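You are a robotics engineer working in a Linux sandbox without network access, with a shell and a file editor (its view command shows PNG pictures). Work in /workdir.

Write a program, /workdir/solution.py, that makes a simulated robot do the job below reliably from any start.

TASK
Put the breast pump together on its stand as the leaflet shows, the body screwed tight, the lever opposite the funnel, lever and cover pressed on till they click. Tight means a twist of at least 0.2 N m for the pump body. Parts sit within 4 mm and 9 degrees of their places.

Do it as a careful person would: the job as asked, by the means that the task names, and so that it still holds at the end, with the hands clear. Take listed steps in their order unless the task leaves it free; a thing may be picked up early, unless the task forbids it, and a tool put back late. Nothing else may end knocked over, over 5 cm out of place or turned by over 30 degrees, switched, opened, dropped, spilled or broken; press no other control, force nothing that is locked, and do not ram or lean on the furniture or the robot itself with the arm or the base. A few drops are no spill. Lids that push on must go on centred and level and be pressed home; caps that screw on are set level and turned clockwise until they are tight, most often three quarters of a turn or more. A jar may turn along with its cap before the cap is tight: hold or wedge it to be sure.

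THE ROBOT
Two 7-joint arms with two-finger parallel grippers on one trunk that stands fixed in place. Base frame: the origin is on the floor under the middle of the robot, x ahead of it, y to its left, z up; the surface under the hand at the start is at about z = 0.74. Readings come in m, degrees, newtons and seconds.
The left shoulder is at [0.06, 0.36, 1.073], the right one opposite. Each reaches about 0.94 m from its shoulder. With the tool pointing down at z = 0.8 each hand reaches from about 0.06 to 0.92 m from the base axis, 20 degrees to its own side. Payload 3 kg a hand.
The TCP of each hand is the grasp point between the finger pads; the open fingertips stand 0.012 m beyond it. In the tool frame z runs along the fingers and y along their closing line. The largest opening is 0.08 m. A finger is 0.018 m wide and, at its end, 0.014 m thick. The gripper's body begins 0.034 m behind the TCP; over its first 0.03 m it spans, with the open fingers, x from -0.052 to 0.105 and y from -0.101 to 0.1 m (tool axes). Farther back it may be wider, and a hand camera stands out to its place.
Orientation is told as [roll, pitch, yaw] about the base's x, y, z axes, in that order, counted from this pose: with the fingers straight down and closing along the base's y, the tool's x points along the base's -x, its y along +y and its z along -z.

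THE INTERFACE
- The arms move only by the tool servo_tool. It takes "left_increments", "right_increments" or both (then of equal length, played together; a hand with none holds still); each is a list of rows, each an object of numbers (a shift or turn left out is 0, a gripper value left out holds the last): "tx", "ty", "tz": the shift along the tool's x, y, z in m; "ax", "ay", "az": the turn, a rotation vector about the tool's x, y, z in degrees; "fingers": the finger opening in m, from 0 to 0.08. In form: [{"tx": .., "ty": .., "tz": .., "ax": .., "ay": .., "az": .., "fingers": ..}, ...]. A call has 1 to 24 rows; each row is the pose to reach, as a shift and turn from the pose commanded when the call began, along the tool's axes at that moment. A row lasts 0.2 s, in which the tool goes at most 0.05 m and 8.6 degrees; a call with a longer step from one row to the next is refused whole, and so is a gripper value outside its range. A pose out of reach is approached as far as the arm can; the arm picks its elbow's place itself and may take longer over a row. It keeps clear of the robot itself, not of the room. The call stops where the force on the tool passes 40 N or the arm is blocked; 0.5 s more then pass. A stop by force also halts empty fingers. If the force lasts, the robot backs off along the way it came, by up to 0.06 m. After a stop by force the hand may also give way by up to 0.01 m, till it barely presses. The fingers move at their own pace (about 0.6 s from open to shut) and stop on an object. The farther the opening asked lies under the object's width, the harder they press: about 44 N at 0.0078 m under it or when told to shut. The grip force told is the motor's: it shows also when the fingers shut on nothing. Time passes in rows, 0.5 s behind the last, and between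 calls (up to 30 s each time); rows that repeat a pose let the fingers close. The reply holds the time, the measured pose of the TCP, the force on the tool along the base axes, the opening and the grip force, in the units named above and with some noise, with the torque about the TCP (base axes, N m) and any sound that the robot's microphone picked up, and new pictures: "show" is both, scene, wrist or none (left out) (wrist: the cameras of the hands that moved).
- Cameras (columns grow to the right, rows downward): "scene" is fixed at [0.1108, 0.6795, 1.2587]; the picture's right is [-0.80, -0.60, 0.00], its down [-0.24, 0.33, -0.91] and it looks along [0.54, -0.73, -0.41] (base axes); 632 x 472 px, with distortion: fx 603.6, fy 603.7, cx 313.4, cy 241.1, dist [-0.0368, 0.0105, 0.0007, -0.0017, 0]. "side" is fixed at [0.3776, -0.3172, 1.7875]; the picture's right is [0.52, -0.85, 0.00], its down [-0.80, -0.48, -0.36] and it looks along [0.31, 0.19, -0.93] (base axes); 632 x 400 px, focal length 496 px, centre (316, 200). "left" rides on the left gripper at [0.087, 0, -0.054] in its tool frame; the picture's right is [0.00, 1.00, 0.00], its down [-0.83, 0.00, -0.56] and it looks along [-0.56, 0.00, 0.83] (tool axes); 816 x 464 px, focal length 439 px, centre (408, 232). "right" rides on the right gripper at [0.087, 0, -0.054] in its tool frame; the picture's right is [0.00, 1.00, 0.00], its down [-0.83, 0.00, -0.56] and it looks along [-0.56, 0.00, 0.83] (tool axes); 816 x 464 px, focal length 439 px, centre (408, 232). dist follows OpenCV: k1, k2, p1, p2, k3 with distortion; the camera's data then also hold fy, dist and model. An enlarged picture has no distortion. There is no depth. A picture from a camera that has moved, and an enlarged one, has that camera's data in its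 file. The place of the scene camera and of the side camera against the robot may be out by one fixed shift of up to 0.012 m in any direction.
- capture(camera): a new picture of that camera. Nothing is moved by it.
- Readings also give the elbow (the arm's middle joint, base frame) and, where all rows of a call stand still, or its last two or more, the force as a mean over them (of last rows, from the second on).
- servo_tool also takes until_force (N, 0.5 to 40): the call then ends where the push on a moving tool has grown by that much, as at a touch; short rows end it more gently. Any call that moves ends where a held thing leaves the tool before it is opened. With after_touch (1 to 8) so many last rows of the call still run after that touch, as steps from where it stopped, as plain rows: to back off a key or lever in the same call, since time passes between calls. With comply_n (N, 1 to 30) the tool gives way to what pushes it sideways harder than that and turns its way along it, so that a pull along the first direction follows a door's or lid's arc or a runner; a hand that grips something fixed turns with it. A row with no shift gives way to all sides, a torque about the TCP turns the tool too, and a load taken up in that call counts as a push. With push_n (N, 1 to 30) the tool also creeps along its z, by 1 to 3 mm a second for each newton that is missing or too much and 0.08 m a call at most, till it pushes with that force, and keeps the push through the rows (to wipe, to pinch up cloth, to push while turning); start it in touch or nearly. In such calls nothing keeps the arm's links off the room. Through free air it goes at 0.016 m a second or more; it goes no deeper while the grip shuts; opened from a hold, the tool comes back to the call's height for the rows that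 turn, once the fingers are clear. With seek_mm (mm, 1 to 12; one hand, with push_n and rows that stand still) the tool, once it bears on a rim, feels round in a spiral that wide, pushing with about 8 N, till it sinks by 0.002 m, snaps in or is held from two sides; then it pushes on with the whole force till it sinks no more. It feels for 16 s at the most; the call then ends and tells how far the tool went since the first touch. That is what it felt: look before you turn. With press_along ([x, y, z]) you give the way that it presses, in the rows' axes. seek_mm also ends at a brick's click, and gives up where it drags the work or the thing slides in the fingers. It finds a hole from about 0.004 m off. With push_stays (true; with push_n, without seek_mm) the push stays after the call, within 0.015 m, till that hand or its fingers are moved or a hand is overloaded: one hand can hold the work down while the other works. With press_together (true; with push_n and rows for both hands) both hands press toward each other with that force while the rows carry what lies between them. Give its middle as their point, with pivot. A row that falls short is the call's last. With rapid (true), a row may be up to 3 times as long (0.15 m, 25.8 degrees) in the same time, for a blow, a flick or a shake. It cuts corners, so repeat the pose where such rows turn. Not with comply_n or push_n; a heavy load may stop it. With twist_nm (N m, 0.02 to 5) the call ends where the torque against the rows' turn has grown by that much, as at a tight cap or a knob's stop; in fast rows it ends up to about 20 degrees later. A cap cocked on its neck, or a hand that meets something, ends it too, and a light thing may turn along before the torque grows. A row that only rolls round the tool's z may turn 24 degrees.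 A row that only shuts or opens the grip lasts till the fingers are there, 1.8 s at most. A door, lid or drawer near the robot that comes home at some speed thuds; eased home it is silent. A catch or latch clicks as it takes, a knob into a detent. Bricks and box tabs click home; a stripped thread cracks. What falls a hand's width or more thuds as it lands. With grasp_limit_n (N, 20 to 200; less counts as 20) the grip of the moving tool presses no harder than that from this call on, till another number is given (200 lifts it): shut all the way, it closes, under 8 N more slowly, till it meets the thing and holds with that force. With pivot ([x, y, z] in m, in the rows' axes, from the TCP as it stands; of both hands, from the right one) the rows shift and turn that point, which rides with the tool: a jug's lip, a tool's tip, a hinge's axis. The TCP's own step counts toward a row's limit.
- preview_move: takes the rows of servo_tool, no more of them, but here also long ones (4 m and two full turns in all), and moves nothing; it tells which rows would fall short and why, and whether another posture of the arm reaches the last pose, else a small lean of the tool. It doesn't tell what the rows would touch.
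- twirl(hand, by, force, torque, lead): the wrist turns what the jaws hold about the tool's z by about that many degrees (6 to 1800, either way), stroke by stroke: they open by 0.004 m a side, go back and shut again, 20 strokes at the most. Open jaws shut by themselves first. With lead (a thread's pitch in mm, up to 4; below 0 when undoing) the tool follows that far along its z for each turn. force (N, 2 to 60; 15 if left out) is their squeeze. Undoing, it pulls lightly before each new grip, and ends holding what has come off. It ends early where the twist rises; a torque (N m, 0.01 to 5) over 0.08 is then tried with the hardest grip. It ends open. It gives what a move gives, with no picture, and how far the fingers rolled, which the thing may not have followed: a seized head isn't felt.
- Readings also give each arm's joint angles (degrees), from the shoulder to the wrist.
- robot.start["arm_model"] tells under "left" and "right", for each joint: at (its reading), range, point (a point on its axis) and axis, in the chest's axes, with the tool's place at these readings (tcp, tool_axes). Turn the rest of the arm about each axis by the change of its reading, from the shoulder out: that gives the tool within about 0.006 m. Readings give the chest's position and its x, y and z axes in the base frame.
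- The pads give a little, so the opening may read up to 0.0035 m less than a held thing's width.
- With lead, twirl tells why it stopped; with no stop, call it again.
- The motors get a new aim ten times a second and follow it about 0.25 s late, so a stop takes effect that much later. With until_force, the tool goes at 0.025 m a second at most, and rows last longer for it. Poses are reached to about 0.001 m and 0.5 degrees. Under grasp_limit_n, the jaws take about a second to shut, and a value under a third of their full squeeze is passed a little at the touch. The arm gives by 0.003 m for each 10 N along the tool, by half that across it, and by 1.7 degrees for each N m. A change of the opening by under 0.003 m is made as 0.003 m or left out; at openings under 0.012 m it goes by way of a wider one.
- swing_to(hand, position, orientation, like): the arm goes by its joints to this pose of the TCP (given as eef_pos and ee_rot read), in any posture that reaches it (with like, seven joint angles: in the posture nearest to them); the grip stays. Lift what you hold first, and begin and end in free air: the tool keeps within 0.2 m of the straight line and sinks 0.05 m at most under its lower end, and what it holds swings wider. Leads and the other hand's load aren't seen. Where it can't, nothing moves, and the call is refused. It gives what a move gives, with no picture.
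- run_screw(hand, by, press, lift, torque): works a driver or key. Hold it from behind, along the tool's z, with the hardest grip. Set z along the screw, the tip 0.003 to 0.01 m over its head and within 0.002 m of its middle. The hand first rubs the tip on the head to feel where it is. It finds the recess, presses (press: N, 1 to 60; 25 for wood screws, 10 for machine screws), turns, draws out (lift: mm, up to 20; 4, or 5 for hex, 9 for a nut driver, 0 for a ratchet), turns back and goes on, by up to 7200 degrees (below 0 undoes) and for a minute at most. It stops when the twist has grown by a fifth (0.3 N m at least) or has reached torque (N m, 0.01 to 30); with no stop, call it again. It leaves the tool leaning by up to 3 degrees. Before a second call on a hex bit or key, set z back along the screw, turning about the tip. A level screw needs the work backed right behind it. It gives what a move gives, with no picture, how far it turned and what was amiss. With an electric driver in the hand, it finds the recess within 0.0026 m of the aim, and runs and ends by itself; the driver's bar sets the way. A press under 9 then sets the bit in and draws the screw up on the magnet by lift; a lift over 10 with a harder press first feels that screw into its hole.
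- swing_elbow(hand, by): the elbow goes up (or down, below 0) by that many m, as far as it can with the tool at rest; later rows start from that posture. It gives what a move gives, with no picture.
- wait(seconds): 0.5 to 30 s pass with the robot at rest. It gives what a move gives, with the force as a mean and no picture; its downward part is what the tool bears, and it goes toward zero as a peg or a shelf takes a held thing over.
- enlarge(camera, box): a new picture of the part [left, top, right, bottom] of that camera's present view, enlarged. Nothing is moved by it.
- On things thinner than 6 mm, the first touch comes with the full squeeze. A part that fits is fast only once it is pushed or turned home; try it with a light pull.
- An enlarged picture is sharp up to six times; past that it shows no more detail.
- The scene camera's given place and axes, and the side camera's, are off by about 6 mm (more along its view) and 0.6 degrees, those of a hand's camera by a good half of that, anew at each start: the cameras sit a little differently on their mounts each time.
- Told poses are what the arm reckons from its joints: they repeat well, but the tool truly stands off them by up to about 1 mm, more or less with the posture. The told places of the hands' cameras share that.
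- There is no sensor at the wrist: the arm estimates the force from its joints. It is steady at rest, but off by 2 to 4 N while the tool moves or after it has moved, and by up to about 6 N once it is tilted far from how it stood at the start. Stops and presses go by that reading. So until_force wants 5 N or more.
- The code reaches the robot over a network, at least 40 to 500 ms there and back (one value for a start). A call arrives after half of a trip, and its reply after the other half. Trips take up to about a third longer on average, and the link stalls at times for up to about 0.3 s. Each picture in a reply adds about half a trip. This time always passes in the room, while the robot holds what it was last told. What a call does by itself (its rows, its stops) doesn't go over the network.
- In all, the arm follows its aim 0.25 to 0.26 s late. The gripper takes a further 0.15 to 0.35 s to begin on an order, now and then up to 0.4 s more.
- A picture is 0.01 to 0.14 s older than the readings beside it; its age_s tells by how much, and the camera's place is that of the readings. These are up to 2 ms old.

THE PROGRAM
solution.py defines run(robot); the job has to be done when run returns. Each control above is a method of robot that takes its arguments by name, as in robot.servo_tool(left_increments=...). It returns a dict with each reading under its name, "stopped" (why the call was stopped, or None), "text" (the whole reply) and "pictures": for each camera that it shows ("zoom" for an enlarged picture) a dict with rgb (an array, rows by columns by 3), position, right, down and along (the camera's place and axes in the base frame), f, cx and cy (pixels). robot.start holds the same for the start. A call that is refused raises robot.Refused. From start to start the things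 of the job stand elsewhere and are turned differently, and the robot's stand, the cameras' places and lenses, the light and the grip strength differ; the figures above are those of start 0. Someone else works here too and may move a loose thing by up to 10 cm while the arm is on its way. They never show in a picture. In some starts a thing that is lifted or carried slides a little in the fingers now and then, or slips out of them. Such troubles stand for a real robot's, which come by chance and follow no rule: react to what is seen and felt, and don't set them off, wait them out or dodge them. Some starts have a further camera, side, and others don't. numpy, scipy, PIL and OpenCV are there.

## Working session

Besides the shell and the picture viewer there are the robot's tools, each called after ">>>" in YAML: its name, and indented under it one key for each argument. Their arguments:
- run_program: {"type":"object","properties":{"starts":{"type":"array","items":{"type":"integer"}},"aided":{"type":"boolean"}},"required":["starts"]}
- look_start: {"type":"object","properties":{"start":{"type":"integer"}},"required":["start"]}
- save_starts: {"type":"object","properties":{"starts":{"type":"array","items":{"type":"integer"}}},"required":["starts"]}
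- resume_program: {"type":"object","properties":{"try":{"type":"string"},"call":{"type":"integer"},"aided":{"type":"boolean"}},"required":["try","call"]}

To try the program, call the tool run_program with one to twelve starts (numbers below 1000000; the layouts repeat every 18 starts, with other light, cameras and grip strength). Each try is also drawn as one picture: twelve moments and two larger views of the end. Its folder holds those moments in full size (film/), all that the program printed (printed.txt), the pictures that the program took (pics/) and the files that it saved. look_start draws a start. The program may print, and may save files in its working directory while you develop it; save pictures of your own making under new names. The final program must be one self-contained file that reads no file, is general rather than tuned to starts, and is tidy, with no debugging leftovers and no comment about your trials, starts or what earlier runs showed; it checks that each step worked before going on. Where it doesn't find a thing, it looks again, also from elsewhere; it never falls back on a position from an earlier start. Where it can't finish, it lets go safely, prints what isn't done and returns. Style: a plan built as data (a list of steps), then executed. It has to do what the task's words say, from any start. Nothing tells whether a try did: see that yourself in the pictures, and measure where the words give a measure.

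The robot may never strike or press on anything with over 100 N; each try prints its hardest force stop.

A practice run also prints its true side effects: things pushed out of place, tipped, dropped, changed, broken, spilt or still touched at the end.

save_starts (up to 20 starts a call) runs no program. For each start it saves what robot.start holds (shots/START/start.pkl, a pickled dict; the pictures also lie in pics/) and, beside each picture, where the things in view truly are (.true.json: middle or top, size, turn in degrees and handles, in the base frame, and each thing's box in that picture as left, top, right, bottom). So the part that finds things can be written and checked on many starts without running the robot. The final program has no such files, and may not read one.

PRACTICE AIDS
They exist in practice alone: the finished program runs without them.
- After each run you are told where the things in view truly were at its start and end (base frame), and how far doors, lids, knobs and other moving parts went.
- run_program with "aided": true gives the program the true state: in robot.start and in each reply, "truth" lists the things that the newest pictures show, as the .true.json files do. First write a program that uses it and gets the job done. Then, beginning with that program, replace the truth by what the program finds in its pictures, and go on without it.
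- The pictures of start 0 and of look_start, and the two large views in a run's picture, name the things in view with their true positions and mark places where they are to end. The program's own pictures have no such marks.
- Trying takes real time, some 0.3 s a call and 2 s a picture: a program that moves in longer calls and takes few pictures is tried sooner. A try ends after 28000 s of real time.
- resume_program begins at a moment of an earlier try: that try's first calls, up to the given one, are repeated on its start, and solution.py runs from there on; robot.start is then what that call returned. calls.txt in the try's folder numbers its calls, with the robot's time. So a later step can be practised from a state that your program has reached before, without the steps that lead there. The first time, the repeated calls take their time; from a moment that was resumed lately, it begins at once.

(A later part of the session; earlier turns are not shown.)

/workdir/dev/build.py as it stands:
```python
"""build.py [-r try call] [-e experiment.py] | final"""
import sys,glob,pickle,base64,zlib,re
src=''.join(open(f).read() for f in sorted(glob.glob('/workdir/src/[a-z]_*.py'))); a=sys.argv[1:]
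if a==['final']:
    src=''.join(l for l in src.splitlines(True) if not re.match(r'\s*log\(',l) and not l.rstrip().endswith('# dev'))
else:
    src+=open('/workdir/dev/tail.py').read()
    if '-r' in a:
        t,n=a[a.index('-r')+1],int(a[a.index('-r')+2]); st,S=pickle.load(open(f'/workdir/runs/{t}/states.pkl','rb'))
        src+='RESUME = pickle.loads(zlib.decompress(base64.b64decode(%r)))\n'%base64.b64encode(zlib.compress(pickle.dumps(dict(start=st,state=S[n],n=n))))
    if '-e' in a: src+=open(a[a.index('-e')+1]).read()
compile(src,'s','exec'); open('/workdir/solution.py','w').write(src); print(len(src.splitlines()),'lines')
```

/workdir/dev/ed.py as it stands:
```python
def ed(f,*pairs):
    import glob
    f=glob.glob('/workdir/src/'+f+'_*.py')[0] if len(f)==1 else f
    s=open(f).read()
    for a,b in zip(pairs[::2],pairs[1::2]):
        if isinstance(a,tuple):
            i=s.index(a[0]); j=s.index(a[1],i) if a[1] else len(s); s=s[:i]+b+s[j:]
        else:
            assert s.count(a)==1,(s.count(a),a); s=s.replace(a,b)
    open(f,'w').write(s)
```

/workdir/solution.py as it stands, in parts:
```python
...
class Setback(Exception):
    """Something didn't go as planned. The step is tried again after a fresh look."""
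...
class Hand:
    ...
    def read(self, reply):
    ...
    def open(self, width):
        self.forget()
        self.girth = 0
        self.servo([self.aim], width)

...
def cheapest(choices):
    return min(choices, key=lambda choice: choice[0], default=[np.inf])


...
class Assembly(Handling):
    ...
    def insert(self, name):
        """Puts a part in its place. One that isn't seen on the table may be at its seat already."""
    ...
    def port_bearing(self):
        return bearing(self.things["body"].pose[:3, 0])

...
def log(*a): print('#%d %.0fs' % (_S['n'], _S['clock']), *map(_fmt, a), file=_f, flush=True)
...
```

```bash
cd /workdir && cat src/a_geometry.py src/c_fit.py
```

```text
"""Puts the breast pump together on its stand.

The parts are known by their shapes. Both hand cameras survey the table, and the outlines of the
shapes are fitted to the pictures. Grasps, hand-overs and arm postures are chosen by testing
candidates for reach and clearance. PLAN, at the end of the file, lists the leaflet's steps.
Lengths are in metres, except in the tables of shapes, where they are in millimetres.
"""
import itertools
from contextlib import suppress
from dataclasses import dataclass, field
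from functools import cache, cached_property, partial

import cv2
import numpy as np
from scipy import ndimage
from scipy.sparse.csgraph import dijkstra
from scipy.spatial import ConvexHull, cKDTree
from scipy.spatial.transform import Rotation

MM = 1e-3
DEG = np.pi / 180
TABLE = 0.74
X, Y, Z = np.eye(3)


# ------------------------------------------------------------------ frames

def norm(v):
    return np.linalg.norm(v, axis=-1)


def unit(v):
    return v / np.maximum(norm(v), 1e-12)[..., None]


def frame(position=(0, 0, 0), rotation=np.eye(3)):
    pose = np.eye(4)
    pose[:3, :3], pose[:3, 3] = rotation, position
    return pose


def turn(axis, degrees, about=(0, 0, 0)):
    rotation = Rotation.from_rotvec(np.asarray(axis, float) * degrees * DEG).as_matrix()
    return frame(about - rotation @ about, rotation)


def twist(six, about=(0, 0, 0)):
    """A shift and a rotation vector (radians) about a point, as a frame."""
    return frame(six[:3]) @ turn(six[3:], 1 / DEG, about)


def inv(pose):
    return np.linalg.inv(pose)


def carry(pose, points):
    """Points moved by one pose, or by each of a stack of poses."""
    return points @ np.swapaxes(pose[..., :3, :3], -1, -2) + pose[..., None, :3, 3]


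def spot(pose, point):
    return pose[..., :3, :3] @ point + pose[..., :3, 3]


def angle(a, b):
    return np.degrees(np.arccos(np.clip((unit(a) * unit(b)).sum(-1), -1, 1)))


def turn_onto(a, b, about=(0, 0, 0)):
    """The least turn that takes direction a to direction b."""
    axis = np.cross(a, b)
    if norm(axis) < 1e-9:
        axis = np.cross(a, X if abs(a[0]) < 0.9 else Y)
    return turn(unit(axis), angle(a, b), about)


def upright(pose):
    return turn_onto(pose[:3, 2], Z, pose[:3, 3]) @ pose


def difference(start, end):
    """Shift and rotation vector (degrees) from one pose to another, in the first one's axes."""
    step = inv(start) @ end
    return step[:3, 3], Rotation.from_matrix(step[:3, :3]).as_rotvec(degrees=True)


def bearing(direction):
    return np.degrees(np.arctan2(direction[..., 1], direction[..., 0]))


def wrap(degrees):
    return (degrees + 180) % 360 - 180


def fractions(length, step):
    count = max(1, int(round(length / step)))
    return (np.arange(count) + 0.5) / count


# ------------------------------------------------------------------ solids

class Lathe:
    """A profile of (radius, height) pairs, counter-clockwise, swept round the z axis."""

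    def __init__(self, profile, place=np.eye(4), rings=True):
        self.profile = np.array(profile, float) * MM
        self.place, self.back, self.rings = place, inv(place), rings
        self.side = np.roll(self.profile, -1, 0) - self.profile
        self.normal = unit(self.side[:, ::-1] * [1, -1])

    def distance(self, points):
        local = carry(self.back, points)
        r = np.hypot(local[..., 0], local[..., 1])[..., None] - self.profile[:, 0] + 1e-9
        z = local[..., 2, None] - self.profile[:, 1]
        dr, dz = self.side.T
        along = np.clip((r * dr + z * dz) / (dr * dr + dz * dz), 0, 1)
        crossed = ((z >= 0) != (z >= dz)) & ((r * dz - z * dr) * dz < 0)
        return np.hypot(r - along * dr, z - along * dz).min(-1) * (1 - 2 * (crossed.sum(-1) % 2))

    def surface(self, step):
        rings = []
        for start, side in zip(self.profile, self.side):
            for share in np.arange(0, 1, 1 / np.ceil(norm(side) / step)):
                r, z = start + share * side
                if r > 0:
                    a = 2 * np.pi * fractions(max(2 * np.pi * r, 8 * step), step)
                    rings.append(np.c_[r * np.cos(a), r * np.sin(a), np.full(len(a), z)])
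        return carry(self.place, np.vstack(rings))

    def chunks(self):
        """Sets of points whose convex hulls make up the solid."""
        a = 2 * np.pi * fractions(20, 1)
        rings = [carry(self.place, np.c_[r * np.cos(a), r * np.sin(a), np.full(len(a), z)]) for r, z in self.profile]
        return [np.vstack([rings[k - 1], rings[k]]) for k in range(len(rings)) if self.side[k - 1, 1] > 0]

    def outline(self, eye, step):
        """Points on the edges that face the eye, their tangents and their outward directions."""
        eye = spot(self.back, eye)
        found = [np.zeros((0, 9))]
        for k, (r, z) in enumerate(self.profile):
            before, after = self.normal[k - 1], self.normal[k]
            if r > 0 and self.rings:
                a = 2 * np.pi * fractions(2 * np.pi * r, step)
                out = np.c_[np.cos(a), np.sin(a), 0 * a]
                faces = [n[0] * (out @ eye - r) + n[1] * (eye[2] - z) > 0 for n in (before, after)]
                convex = before[0] * after[1] - before[1] * after[0] > 0
                sharp = before @ after < 0.6
                seen = convex & ((faces[0] != faces[1]) | (sharp & faces[0]))
                lift = unit(before + after)
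                found.append(np.c_[r * out + z * Z, np.cross(Z, out), lift[0] * out + lift[1] * Z][seen])
            if after[0] > 0.2:
                cosine = (r - after[1] * (eye[2] - z) / after[0]) / max(np.hypot(*eye[:2]), 1e-9)
                line = (r, z) + fractions(norm(self.side[k]), step)[:, None] * self.side[k]
                for sign in (-1, 1) if abs(cosine) < 0.98 else ():
                    a = np.arctan2(eye[1], eye[0]) + sign * np.arccos(cosine)
                    plane = np.array([[np.cos(a), np.sin(a), 0], Z])
                    found.append(np.c_[line @ plane, np.tile(np.r_[self.side[k] @ plane, after @ plane], (len(line), 1))])
        found = np.vstack(found)
        axes = self.place[:3, :3].T
        return np.c_[carry(self.place, found[:, :3]), unit(found[:, 3:6] @ axes), unit(found[:, 6:] @ axes)]

    def hides(self, points, eye):
        p = carry(self.back, points)
        d = spot(self.back, eye) - p
        nr, nz = self.normal.T
        rest, slope = (self.normal * self.profile).sum(1) - nz * p[:, 2:], nz * d[:, 2:]
        dd, pd, pp = ((u[:, :2] * v[:, :2]).sum(1)[:, None] for u, v in ((d, d), (p, d), (p, p)))
        a, b, c = nr ** 2 * dd - slope ** 2 + 1e-30, nr ** 2 * pd + rest * slope, nr ** 2 * pp - rest ** 2
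        root = np.sqrt(np.maximum(b * b - a * c, 0))
        hidden = np.zeros(len(p), bool)
        for t in (np.clip((-b - root) / a, 0, 1), np.clip((-b + root) / a, 0, 1)):
            r = np.sqrt(np.maximum(pp + t * (2 * pd + t * dd), 0)) - self.profile[:, 0]
            z = p[:, 2:] + t * d[:, 2:] - self.profile[:, 1]
            along = (r * self.side[:, 0] + z * self.side[:, 1]) / (self.side ** 2).sum(1)
            hidden |= ((t > 0) & (np.abs(r * nr + z * nz) < 1e-5) & (along >= 0) & (along <= 1)).any(1)
        return hidden


class Hull:
    """The convex hull of some corners."""

    def __init__(self, corners):
        self.corners = np.array(corners, float) * MM
        hull = ConvexHull(self.corners)
        self.triangles = self.corners[hull.simplices]
        self.planes = np.unique(hull.equations.round(7), axis=0)
        self.edges = []
        for i, neighbours in enumerate(hull.neighbors):
            for k, j in enumerate(neighbours):
                normals = hull.equations[[i, j], :3]
                if i < j and normals[0] @ normals[1] < 0.999:
                    self.edges.append((self.corners[np.delete(hull.simplices[i], k)], normals))

    def distance(self, points):
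        return (points @ self.planes[:, :3].T + self.planes[:, 3]).max(-1)

    def surface(self, step):
        points = []
        for a, b, c in self.triangles:
            count = int(max(norm(a - b), norm(b - c), norm(c - a)) / step) + 1
            i, j = np.triu_indices(count + 1)
            points.append(a + np.outer(i / count, b - a) + np.outer(1 - j / count, c - a))
        points = np.vstack([self.corners] + points)
        return points[np.unique((points / step).round(), axis=0, return_index=True)[1]]

    def chunks(self):
        return [self.corners]

    def outline(self, eye, step):
        found = [np.zeros((0, 9))]
        for (a, b), normals in self.edges:
            if (normals @ (eye - a) > 0).any():
                line = a + np.outer(fractions(norm(b - a), step), b - a)
                found.append(np.c_[line, np.tile(np.r_[unit(b - a), unit(normals.sum(0))], (len(line), 1))])
        return np.vstack(found)

    def hides(self, points, eye):
        start = points @ self.planes[:, :3].T + self.planes[:, 3]
        change = self.planes[:, :3] @ eye + self.planes[:, 3] - start
        t = -start / np.where(change == 0, 1e-12, change)
        return np.where(change < 0, t, 0).max(1, initial=0) < np.where(change >= 0, t, 1).min(1, initial=1)


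def box(x, y, z):
    return list(itertools.product(x, y, z))


def band(line, thickness, width):
    """An oval rod along a line of (x, z) points."""
    line = np.array([(x, 0, z) for x, z in line], float)
    oval = np.diag([1, width / thickness, 1, 1])
    return [Lathe([(0, 0), (thickness / 2, 0), (thickness / 2, norm(b - a)), (0, norm(b - a))],
                  frame(a * MM) @ turn_onto(Z, b - a) @ oval, rings=False) for a, b in zip(line, line[1:])]


@dataclass(eq=False)
class Shape:
    pieces: list
    colour: str = ""
    round: bool = True
    step: float = 2 * MM
    soft: bool = False

    def distance(self, points):
        return np.min([piece.distance(points) for piece in self.pieces], axis=0)

    def hides(self, points, eye):
        ray, offset = unit(eye - points), self.centre - points
        closest = np.maximum((offset * ray).sum(1), 0)[:, None] * ray
        near = np.flatnonzero(norm(offset - closest) < self.radius)
        hidden = np.zeros(len(points), bool)
        for piece in self.pieces if len(near) else ():
            hidden[near] |= piece.hides(points[near], eye)
        return hidden

    def outline(self, eye, spacing=1):
        found = np.vstack([piece.outline(eye, self.step * spacing) for piece in self.pieces])
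        found = found[~self.hides(found[:, :3] + 0.3 * MM * found[:, 6:], eye)]
        return found[:, :3], found[:, 3:6]

    @cached_property
    def points(self):
        return np.vstack([piece.surface(2 * self.step) for piece in self.pieces])

    @cached_property
    def grid(self):
        cell = self.step * 0.7
        low, high = self.points.min(0) - 20 * cell, self.points.max(0) + 20 * cell
        nodes = np.stack(np.meshgrid(*(np.arange(a, b, cell) for a, b in zip(low, high)), indexing="ij"), axis=-1)
        return low, cell, np.array([self.distance(layer) for layer in nodes], np.float32)

    def field(self, points):
        """The distance, read from a table; it levels off far from the shape."""
        low, cell, distances = self.grid
        return ndimage.map_coordinates(distances, ((points - low) / cell).T, order=1, cval=19 * cell)

    @cached_property
    def chunks(self):
        return [chunk for piece in self.pieces for chunk in piece.chunks()]

    @cached_property
    def centre(self):
        return (self.points.min(0) + self.points.max(0)) / 2

    @cached_property
    def radius(self):
        return norm(self.points - self.centre).max() + MM

    @cached_property
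    def rests(self):
        """Poses in which the shape can lie on a plane through the origin, the upright one first."""
        points = np.vstack([piece.surface(self.step / 2) for piece in self.pieces])
        corners = points[ConvexHull(points).vertices] - points.mean(0)
        downs = np.array([spot(turn(Z, 360 * share) @ turn(Y, slope), -Z) for slope in range(0, 181, 3)
                          for share in fractions(0 if self.round else 120 * np.sin(slope * DEG), 1)])
        heights = (downs @ corners.T).max(1)
        rests = []
        for k, near in enumerate(cKDTree(downs).query_ball_point(downs, 0.13 if self.round else 0.4)):
            if near[np.argmin(heights[near])] == k:
                pose = turn_onto(downs[k], -Z)
                rests.append(frame(-np.r_[spot(pose, self.centre)[:2], carry(pose, points)[:, 2].min()]) @ pose)
        return rests


@dataclass(eq=False)
class Thing:
    """A shape in its place. `squash` is how a grip deforms it, in its own axes."""
    shape: Shape
    pose: np.ndarray
    squash: np.ndarray = field(default_factory=lambda: np.eye(4))

    @property
    def centre(self):
        return spot(self.pose, self.shape.centre)

    @property
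    def points(self):
        return carry(self.pose, self.shape.points)

    def distance(self, points):
        return self.shape.distance(carry(inv(self.pose), points))

    def hides(self, points, eye):
        back = inv(self.pose)
        return self.shape.hides(carry(back, points), spot(back, eye))


# ------------------------------------------------------------------ fitting outlines to pictures

def slack(shift, rise, lean, spin):
    """How far a pose is expected to be off: sideways and upward in mm, leaning and spinning in degrees."""
    return np.array([shift * MM, shift * MM, rise * MM, lean * DEG, lean * DEG, spin * DEG])


FIXED = slack(1e-3, 1e-3, 1e-3, 1e-3)
STANDING = slack(8, 0.4, 0.2, 15)
LYING = slack(8, 1.5, 4, 15)
LOOSE = slack(5, 5, 8, 8)
IN_STAND = slack(3, 0.7, 1, 8)
ON_SEAT = slack(2, 3, 3, 8)
POSTURE = slack(0.5, 0.5, 0.06, 0.06)
MOUNT = slack(4, 4, 0.5, 0.5)


@dataclass(eq=False)
class Camera:
    """Holds the correction from a camera's told pose to its true one."""
    mount: np.ndarray = field(default_factory=lambda: np.eye(4))


class View:
    def __init__(self, picture, camera, blockers=(), play=POSTURE):
        self.picture, self.camera, self.blockers, self.play = picture, camera, list(blockers), play
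        self.f, self.middle = picture["f"], np.array([picture["cx"], picture["cy"]]) - 0.5
        axes = Rotation.from_matrix(np.c_[picture["right"], picture["down"], picture["along"]]).as_matrix()
        self.told = frame(picture["position"], axes)
        self.size = np.array(picture["rgb"].shape[1::-1])
        self.nudge = np.eye(4)

    @property
    def pose(self):
        return self.told @ self.camera.mount @ self.nudge

    @cached_property
    def tones(self):
        return np.log(cv2.GaussianBlur(np.asarray(self.picture["rgb"], np.float32), (0, 0), 0.7) + 120)

    @cached_property
    def grain(self):
        return np.median(norm(self.tones[2::4, ::4] - self.tones[:-2:4, ::4]))

    def project(self, points):
        local = carry(inv(self.pose), np.atleast_2d(points))
        depth = np.maximum(local[:, 2], 1e-3)
        return self.middle + self.f * local[:, :2] / depth[:, None], depth

    def covers(self, pixels, border=3):
        return ((pixels > border) & (pixels < self.size - 1 - border)).all(-1)


class Trace:
    """A thing's outline in one view, and the picture's edges found across it."""

    def __init__(self, thing, view, others, reach, spacing=1):
        self.thing, self.view = thing, view
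        eye, form = view.pose[:3, 3], thing.pose @ thing.squash
        local, tangents = thing.shape.outline(spot(inv(form), eye), spacing)
        points = carry(form, local)
        pixels, depth = view.project(points)
        along = view.project(carry(form, local + tangents * 0.1 * MM))[0] - pixels
        seen = np.flatnonzero(view.covers(pixels) & (norm(along) * depth > 0.02 * MM * view.f))
        for other in view.blockers + [t for t in others if t is not thing]:
            if len(seen):
                seen = seen[~other.hides(points[seen] + unit(eye - points[seen]) * MM, eye)]
        self.local, self.pixels = carry(thing.squash, local[seen]), pixels[seen]
        self.across = unit(along[seen])[:, ::-1] * [1, -1]
        self.scale = depth[seen] / view.f
        if len(seen):
            self.offsets, self.strength = self.edges(int(np.clip(reach / np.median(self.scale), 5, 70)))

    def edges(self, span, keep=6):
        steps = np.arange(-span - 2, span + 3)
        line = self.pixels[:, None] + steps[:, None] * self.across[:, None]
        sideways = (self.across[:, ::-1] * [1, -1] * np.clip(0.35 * MM / self.scale, 0.5, 2)[:, None])[:, None]
        tones = np.mean([cv2.remap(self.view.tones, (line + k * sideways).astype(np.float32), None, cv2.INTER_CUBIC,
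                                   borderMode=cv2.BORDER_REPLICATE) for k in range(-2, 3)], axis=0)
        slope = norm(tones[:, 2:] - tones[:, :-2])
        low, mid, high = slope[:, :-2], slope[:, 1:-1], slope[:, 2:]
        floor = 3 * self.view.grain + 0.012 + 0.35 * ndimage.maximum_filter1d(mid, 9, axis=1)
        strength = np.where((mid > low) & (mid >= high), mid ** 3 / (mid ** 3 + floor ** 3), 0)
        offsets = steps[2:-2] + np.clip(0.5 * (high - low) / np.maximum(2 * mid - low - high, 1e-9), -0.5, 0.5)
        best = np.argsort(-strength, axis=1)[:, :keep]
        return np.take_along_axis(offsets, best, 1), np.take_along_axis(strength, best, 1)

    def misses(self, blur):
        """The outline's points now, how far the edges lie from them, and how well each edge matches."""
        points = carry(self.thing.pose, self.local)
        pixels = self.view.project(points)[0]
        moved = ((pixels - self.pixels) * self.across).sum(1)
        miss = (self.offsets - moved[:, None]) * self.scale[:, None]
        blur = np.hypot(blur, 0.5 * self.scale)
        return points, pixels, miss, self.strength * np.exp(-0.5 * (miss / blur[:, None]) ** 2), blur

    def pull(self, blur):
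        points, pixels, miss, match, blur = self.misses(blur)
        total = match.sum(1)
        slant = ((pixels - self.view.middle) * self.across).sum(1) / self.view.f
        direction = np.c_[self.across, -slant] @ self.view.pose[:3, :3].T
        return points, direction, (match * miss).sum(1) / (total + 1e-9), 0.15 * total / (total + 0.15) / blur ** 2

    def support(self):
        return self.misses(0.4 * MM)[3].max(1)


def fit(groups, views, others=(), reach=6 * MM, spacing=1, cameras=(), anchors=(), rounds=3):
    """Moves groups of things, given as (things, slack), till their outlines lie on the views' edges.

    Listed cameras have their mounts corrected too; anchors are (thing, view) pairs known to be in place.
    Returns the traces of the things.
    """
    owner = {thing: k for k, (things, _) in enumerate(groups) for thing in things}
    blocks = list(range(len(groups))) + list(views) + list(cameras)
    columns = {block: np.arange(6 * k, 6 * k + 6) for k, block in enumerate(blocks)}
    prior = np.concatenate([s for _, s in groups] + [v.play for v in views] + [MOUNT] * len(cameras)) ** -2.0
    gone = np.zeros(len(prior))
    scene = list(owner) + [thing for thing in others if thing not in owner]
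    for view in views:
        view.nudge = np.eye(4)
    for lap in range(rounds):
        span = max(reach / 2 ** lap, 1.5 * MM)
        traces = [Trace(thing, view, scene, span, spacing) for thing in owner for view in views
                  if view.covers(view.project(thing.shape.points[::40] @ thing.pose[:3, :3].T + thing.pose[:3, 3])[0]).any()]
        traces = [t for t in traces + [Trace(thing, view, (), span) for thing, view in anchors] if len(t.local) > 5]
        for blur in np.geomspace(span / 2.5, max(span / 10, 0.2 * MM), 7):
            pivots = [things[0].centre for things, _ in groups]
            matrix, vector = np.diag(prior), -prior * gone
            for k, (things, _) in enumerate(groups):
                if all(thing.shape.round for thing in things):
                    spin = np.r_[0, 0, 0, things[0].pose[:3, 2]]
                    matrix[np.ix_(columns[k], columns[k])] += 1e7 * np.outer(spin, spin)
            for trace in traces:
                points, direction, miss, weight = trace.pull(blur)
                eye = trace.view.pose
                by_eye = -np.c_[direction @ eye[:3, :3], np.cross(points - eye[:3, 3], direction) @ eye[:3, :3]]
                terms = {trace.view.camera: by_eye, trace.view: by_eye}
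                if trace.thing in owner:
                    terms[owner[trace.thing]] = np.c_[direction, np.cross(points - pivots[owner[trace.thing]], direction)]
                used = np.concatenate([columns[block] for block in terms if block in columns])
                slopes = np.hstack([term for block, term in terms.items() if block in columns])
                matrix[np.ix_(used, used)] += slopes.T @ (slopes * weight[:, None])
                vector[used] += slopes.T @ (weight * miss)
            step = 1.4 * np.linalg.solve(matrix, vector)
            gone += step
            for thing, k in owner.items():
                thing.pose = twist(step[columns[k]], pivots[k]) @ thing.pose
            for view in views:
                view.nudge = view.nudge @ twist(step[columns[view]])
            for camera in cameras:
                camera.mount = camera.mount @ twist(step[columns[camera]])
    return traces


def support(traces, things):
    """The share of the things' visible outlines that lies on edges."""
    matches = np.concatenate([np.zeros(3)] + [trace.support() for trace in traces if trace.thing in things])
    return matches.mean()


def nudges(size):
    return [np.eye(4)] + [frame(sign * size * axis) for axis in (X, Y) for sign in (-1, 1)]


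def refit(things, play, views, others, changes, enough=0.6):
    """Fits a group from several changes of its pose, till one is supported well enough; keeps the best."""
    starts, best = [thing.pose for thing in things], (-1, None)
    for change, reach in [(changes[0], 2.5 * MM)] + [(change, 6 * MM) for change in changes]:
        for thing, start in zip(things, starts):
            thing.pose = change @ start
        found = support(fit([(things, play)], views, others, reach), things)
        if found > best[0] + 0.025:
            best = found, [thing.pose for thing in things]
        if best[0] > enough:
            break
    for thing, pose in zip(things, best[1]):
        thing.pose = pose
    return best[0]
```

```bash
cd /workdir && cat src/d_find.py
```

```text
# ------------------------------------------------------------------ finding things on the table

# Red against blue, and green against both, as logarithms counted from the table's own hue.
HUES = {"table": (0, 0), "white": (0.3, 0), "purple": (0.17, -0.5), "yellow": (1.5, 0.9), "green": (0.07, 0.5),
        "pink": (0.75, -0.7), "wood": (0.92, 0.11)}
LABEL = {colour: k + 1 for k, colour in enumerate(HUES)}
CELL, CORNER, CELLS = 3 * MM, np.array([0.15, -0.84]), (350, 560)
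LEVELS = np.arange(2, 120, 5) * MM
LEDGES = (0, 0, 8, 22)  # a fallen part lies mostly on the table, else on a foot plate or the block


def silhouette(view, things, border=5):
    mask = np.zeros(view.size[::-1], np.uint8)
    for thing, chunk in ((thing, chunk) for thing in things for chunk in thing.shape.chunks):
        pixels, depth = view.project(carry(thing.pose, chunk))
        if (depth > 0.01).sum() > 2:
            cv2.fillConvexPoly(mask, cv2.convexHull(pixels[depth > 0.01].clip(-2e4, 2e4).astype(np.int32)), 1)
    return cv2.dilate(mask, np.ones((2 * border + 1,) * 2)) > 0


def map_to_view(view, height=0):
    back = inv(view.pose)
    lens = np.array([[view.f, 0, view.middle[0]], [0, view.f, view.middle[1]], [0, 0, 1]])
    return lens @ np.c_[back[:3, :2] * CELL, spot(back, np.r_[CORNER, TABLE + height])]


def from_above(view, image, height=0):
    return cv2.warpPerspective(image, map_to_view(view, height), CELLS, flags=cv2.INTER_NEAREST | cv2.WARP_INVERSE_MAP)


def colour_labels(view):
    tones = np.log(cv2.GaussianBlur(np.asarray(view.picture["rgb"], np.float32), (0, 0), 1) + 4)
    hues = tones @ np.array([[1, -1], [0, 2], [-1, -1]], np.float32)
    hidden = silhouette(view, view.blockers)
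    plain = hues[~hidden & (np.abs(hues[..., 1] - np.median(hues[::5, ::5, 1])) < 0.15)][::7]
    hues -= np.median(plain[plain[:, 0] < np.percentile(plain[:, 0], 12) + 0.17], axis=0)
    nearest = np.argmin([(hues[..., 0] - a) ** 2 + (hues[..., 1] - b) ** 2 for a, b in HUES.values()], axis=0)
    return np.where(hidden, 0, nearest + 1).astype(np.uint8)


def share_of(colours, thing, view, labels):
    """How much of a thing's place in a view has one of the colours; nothing, if too little of it shows."""
    pixel = np.median(norm(thing.points - view.pose[:3, 3])) / view.f
    inside = labels[(ndimage.distance_transform_edt(silhouette(view, [thing], 0)) * pixel > 2 * MM) & (labels > 0)]
    return np.isin(inside, [LABEL[colour] for colour in colours]).mean() if len(inside) * pixel ** 2 > 0.011 ** 2 else 0


def vanished(thing, view, labels):
    return share_of(["table"], thing, view, labels) > 0.6


class Overview:
    """Maps of where each colour stands over the table, voted from several views."""

    def __init__(self, views):
        self.views, self.labels = views, [colour_labels(view) for view in views]
        bare = np.any([from_above(v, labels) == LABEL["table"] for v, labels in zip(views, self.labels)], axis=0)
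        patches = ndimage.label(ndimage.binary_opening(bare, iterations=3))[0]
        cells = np.argwhere(patches == np.argmax(np.bincount(patches.ravel(), minlength=2)[1:]) + 1)
        self.top = np.zeros(bare.shape, np.uint8)
        if len(cells):
            cv2.fillConvexPoly(self.top, cv2.convexHull(cells[:, ::-1].astype(np.int32)), 1)
        for view, labels in zip(views, self.labels):
            beyond = cv2.warpPerspective(self.top, map_to_view(view), labels.shape[::-1]) == 0
            labels[beyond & np.isin(labels, (LABEL["white"], LABEL["wood"]))] = 0

    def leave_out(self, things):
        for view, labels in zip(self.views, self.labels):
            labels[silhouette(view, things)] = 0

    def misses(self, thing):
        """In how many views the bare table shows where a thing should be."""
        return sum(vanished(thing, view, labels) for view, labels in zip(self.views, self.labels))

    def agreement(self, thing):
        """How well a thing's silhouettes coincide with the patches of its colour."""
        both = either = 0
        for view, labels in zip(self.views, self.labels):
            inside = silhouette(view, [thing], 0)
            near = cv2.dilate(inside.view(np.uint8), np.ones((25, 25))) > 0
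            inside, coloured, bare = inside[near], labels[near] == LABEL[thing.shape.colour], labels[near] == LABEL["table"]
            both += (inside & coloured).sum()
            either += (inside & bare | coloured).sum() + 0.15 * (inside & ~bare & ~coloured).sum()
        return both / (either + 50)

    def maps(self, colour):
        layers = []
        for height in LEVELS:
            votes = np.array([from_above(view, labels, height) for view, labels in zip(self.views, self.labels)])
            yes, no = ((votes == LABEL[c]).sum(0, dtype=np.float32) for c in (colour, "table"))
            layers.append(np.minimum((yes - 2 * no) / (yes + 2 * no + 1), self.top))
        return np.array(layers)


def resting_poses(name, maps, views):
    """For each way a thing can rest, the poses whose footprints best match the maps."""
    shape = SHAPES[name]
    most = 1 if name == "leaflet" else max(2, sum(other.colour == shape.colour for other in SHAPES.values()))
    half = int(shape.radius / CELL) + 6
    for rest in shape.rests[:1] if name in FIXTURES else shape.rests + PERCHES.get(name, []):
        levels = 1 if name in FIXTURES else np.searchsorted(LEVELS, carry(rest, shape.points)[:, 2].max())
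        plan = np.pad(maps[:levels].max(0), half)
        best, chosen = np.full(maps[0].shape, -1, np.float32), np.zeros(maps[0].shape)
        for spin in np.arange(0, 1 if shape.round and abs(rest[2, 2]) > 0.999 else 360, min(15, 1 / shape.radius)):
            print_ = np.zeros((2 * half + 1,) * 2, np.uint8)
            cells = (carry(turn(Z, spin) @ rest, shape.points)[:, :2] / CELL).round().astype(int) + half
            print_[cells[:, 1], cells[:, 0]] = 1
            gap = np.ones((int(3 * shape.step / CELL) // 2 * 2 + 1,) * 2)
            inside = ndimage.binary_fill_holes(cv2.morphologyEx(print_, cv2.MORPH_CLOSE, gap))
            halo = ndimage.binary_dilation(inside, iterations=5) & ~ndimage.binary_dilation(inside)
            template = (inside / inside.sum() - 0.7 * halo / halo.sum()).astype(np.float32)
            score = cv2.matchTemplate(plan, template, cv2.TM_CCORR)
            chosen[score > best] = spin
            best = np.maximum(best, score)
        peaks = np.argwhere((best == ndimage.maximum_filter(best, 13)) & (best > 0.25))
        for row, column in sorted(peaks, key=lambda peak: -best[tuple(peak)])[:most]:
            yield frame(np.r_[CORNER + CELL * np.array([column, row]), TABLE]) @ turn(Z, chosen[row, column]) @ rest


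def hugging(shape, lump, eyes, count=240):
    """Poses in any attitude that keep a shape inside a lump of cells, and on the rays that saw those cells."""
    dice, inside = np.random.default_rng(len(lump)), cKDTree(lump)
    points, seen = thinned(shape.points, shape.radius / 4), dice.choice(lump, 120)
    rays = unit(seen - dice.choice(eyes, len(seen)))
    floors = TABLE + dice.choice(LEDGES, count) * MM
    poses = np.array([frame(lump.mean(0), rotation) @ frame(-points.mean(0))
                      for rotation in Rotation.from_quat(dice.normal(size=(count, 4))).as_matrix()])
    for lap in range(60):
        poses[:, 2, 3] = floors - (poses[:, 2, :3] @ shape.points.T).min(1)
        moved, rows = carry(poses, points), np.arange(len(poses))[:, None]
        along = moved @ rays.T - (seen * rays).sum(1)
        nearest = ((moved ** 2).sum(2, keepdims=True) - 2 * moved @ seen.T - along ** 2).argmin(1)
        on_rays = seen + along[rows, nearest, np.arange(len(seen)), None] * rays
        starts = np.hstack([moved, moved[rows, nearest]])
        pulls, middles = np.hstack([lump[inside.query(moved)[1]], on_rays]) - starts, starts.mean(1)
        arms = starts - middles[:, None]
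        steps = np.c_[2 * pulls.mean(1) * (1, 1, 0), 3 * np.cross(arms, pulls).sum(1) / (arms ** 2).sum((1, 2))[:, None]]
        order = np.argsort((pulls ** 2).sum((1, 2)))[:max(count - 7 * lap, 40)]
        poses, floors = np.array([twist(steps[k], middles[k]) @ poses[k] for k in order]), floors[order]
    attitudes = poses[:, :3, 2 * shape.round:] * (1, 1, 1, 25)[2 * shape.round:]
    alike = np.abs(attitudes - attitudes[:, None]).max((2, 3)) < 0.17
    return poses[~np.tril(alike, -1).any(1)][:8]


def tumbled_poses(name, maps, views):
    """Poses for a part that may have fallen anyhow, at the weightiest lumps of its colour."""
    yield from resting_poses(name, maps, views)
    lumps = ndimage.label(maps > 0.45)[0]
    weights = np.bincount(lumps[LEVELS < 0.04].ravel(), np.maximum(maps[LEVELS < 0.04].ravel() - 0.45, 0) ** 2)
    for number in np.argsort(-weights)[:min(3, (weights > 0.5).sum())]:
        level, row, column = np.nonzero((lumps == number) & (maps > maps[lumps == number].max() - 0.2))
        lump = np.c_[CORNER + CELL * np.c_[column, row], TABLE + LEVELS[level]]
        eyes = [view.pose[:3, 3] for view in views if view.covers(view.project(lump.mean(0))[0]).any()]
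        if eyes and name not in FIXTURES:
            yield from hugging(SHAPES[name], lump, eyes)


def resting_slack(thing):
    return STANDING if abs(thing.pose[2, 2]) > 0.999 else LYING


def find(names, guesses, least, overview, known):
    """Looks for the named things. Each goes where its outline fits best and nothing fits better."""
    maps, offers, found = {}, [], {}
    overview.leave_out(known)
    for name in names:
        shape = SHAPES[name]
        if shape.colour not in maps:
            maps[shape.colour] = overview.maps(shape.colour)
        for pose in guesses(name, maps[shape.colour], overview.views):
            thing = Thing(shape, pose)
            traces = fit([([thing], resting_slack(thing))], overview.views, known, 10 * MM, spacing=2)
            thing.dbg = (support(traces, [thing]), overview.agreement(thing))  # dev
            offers.append((support(traces, [thing]) + overview.agreement(thing), name, thing))
    for merit, name, thing in sorted(offers, key=lambda offer: -offer[0]):
        taken = any((other.distance(thing.points) < 2 * MM).mean() > 0.1 for other in found.values())
        if merit > least and name not in found and not taken:
            found[name] = thing
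    log("find", [(name, thing.dbg, found.get(name) is thing) for merit, name, thing in offers if merit > 1.2 or found.get(name) is thing])
    return found
```

```bash
cd /workdir && cat > tmp/e.py <<'E'
import sys; sys.path.insert(0,'dev')
from ed import ed
ed('i','''        cost, self.fitter, around = cheapest(choices)
        log("face", cost, self.fitter.name, around, self.port_bearing())
''','''        if not np.isfinite(cheapest(choices)[0]):
            raise Setback("there is no room to work on the port")
        self.fitter, around = cheapest(choices)[1:]
        log("face", cheapest(choices)[0], self.fitter.name, around, self.port_bearing())
''')
E
python3 tmp/e.py; python3 dev/build.py final && cp solution.py tmp/final.py && awk 'length>120{print NR": "length": "$0}' solution.py; python3 -m pyflakes solution.py 2>&1 | head; python3 - <<'E'
import ast,re,collections
s=open('/workdir/solution.py').read(); t=ast.parse(s)
w=collections.Counter(re.findall(r'[A-Za-z_]\w*',s))
for n in ast.walk(t):
    if isinstance(n,(ast.FunctionDef,ast.ClassDef)):
        if w[n.name]<2: print('unused def',n.name)
    if isinstance(n,ast.FunctionDef):
        loads={x.id for x in ast.walk(n) if isinstance(x,ast.Name) and isinstance(x.ctx,ast.Load)}
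        for x in ast.walk(n):
            if isinstance(x,ast.Name) and isinstance(x.ctx,ast.Store) and x.id not in loads and x.id!='_': print('unused local',n.name,x.id)
        for a in n.args.args:
            if a.arg not in loads and a.arg!='self': print('unused arg',n.name,a.arg)
for n in t.body:
    if isinstance(n,ast.Assign):
        for x in ast.walk(n.targets[0]):
            if isinstance(x,ast.Name) and w[x.id]<2: print('unused const',x.id)
E
grep -n "_S\b\|tru(\|shot(\|dbg" solution.py
```

```text
2152 lines
157: 122:                     found.append(np.c_[line @ plane, np.tile(np.r_[self.side[k] @ plane, after @ plane], (len(line), 1))])
341: 121:     "bottle": Shape([Lathe([(0, 0), (23.5, 0), (26.5, 3.3), (26.5, 68.5), (25.2, 71.5), (18.5, 80), (18.5, 94), (16, 94),
353: 123:     "lever": Shape([Lathe([(23.4, 0), (25.5, 0), (25.5, 21.3), (24, 22.8), (6.8, 22.8), (6.8, 19), (22.3, 19), (22.3, 2)])]
510: 125:                   if view.covers(view.project(thing.shape.points[::40] @ thing.pose[:3, :3].T + thing.pose[:3, 3])[0]).any()]
525: 122:                     terms[owner[trace.thing]] = np.c_[direction, np.cross(points - pivots[owner[trace.thing]], direction)]
647: 124:             inside, coloured, bare = inside[near], labels[near] == LABEL[thing.shape.colour], labels[near] == LABEL["table"]
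703: 121:         steps = np.c_[2 * pulls.mean(1) * (1, 1, 0), 3 * np.cross(arms, pulls).sum(1) / (arms ** 2).sum((1, 2))[:, None]]
769: 121:     FOREARM = np.array([(320, 0, 65), (260, 0, 62), (200, 25, 60), (140, 72, 45), (70, 88, 45), (0, 80, 55), (0, 40, 55),
936: 121:     "funnel": [Band(56.5, 55.8, seat=0, depths=(8.5,)), Band(52, 59.8, cost=1.2), Band(20, 25), Band(9, 19.6, cost=0.3)],
1147: 124:         return View(picture, self.camera, fingers(self.tool, self.width) + gripper(self.other.tool, self.other.width), play)
1242: 121:         bent = [np.clip(ends + sign * 15 * np.eye(7)[k], arm.low, arm.high) for k in (0, 1, 3, 4, 5) for sign in (-1, 1)]
1355: 123:         self.things = {name: thing for name, thing in (unmoved | found).items() if thing.points[:, 2].min() < TABLE + 0.04}
1438: 121:         costs += grasps.costs + np.where(np.isfinite(wanted), 0, np.inf) + 6 * hand.unseen(part.shape, grasps.poses) ** 2
1449: 125:         return min(ROUNDABOUT, *((self.taking(hand, name, costs, pose)[1] + costs).min() for hand, costs in setting.items()))
1454: 122:         joints, costs = self.appraise(hand, tools, eased(hand.girth), costs + np.zeros(len(tools)), self.cloud(), -3 * MM)
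1458: 121:         """Gets a part into one of the hands so that it can be set at a goal. Returns that hand, its pose and posture."""
1704: 121:             thing.pose = frame((TABLE + SEATS["bottle"].place[2, 3] - self.things["bottle"].pose[2, 3]) * Z) @ thing.pose
1736: 121:         spins = [turn(Z, spin, foot[:3, 3]) @ upright(foot) @ inv(foot) for spin in (OUTWARD if len(whole) > 2 else [0])]
1768: 130:             sags = [turn_onto(funnel[:3, 2], place[:3, 2], funnel[:3, 3]) for place in (self.home("funnel"), self.goal("funnel"))]
1774: 121:         astray += [above(tilt / 2) @ turn(axis, tilt, part.shape.centre) for tilt in (14, 28) for axis in (X, Y, -X, -Y)]
1795: 124:         pale = part.shape.colour != "white" and share_of(["table", "white"], part, views[0], colour_labels(views[0])) > 0.85
1838: 121:             hand, tool, joints = self.fetch(name, self.goal(name, seat.short) @ SPINS[:1 if seat.keyed else None], hands)
1851: 133:         hands = [hand] if seat.slanted else self.onlookers(hand, carry(self.goal(name, seat.depth / 2), part.shape.points), postures)
2051: 122:         cloud = self.cloud(*(thing for part, thing in self.things.items() if part not in (*FIXTURES, "cushion", "cover")))
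python3.13: No module named pyflakes
unused arg resting_poses views
unused def run
```

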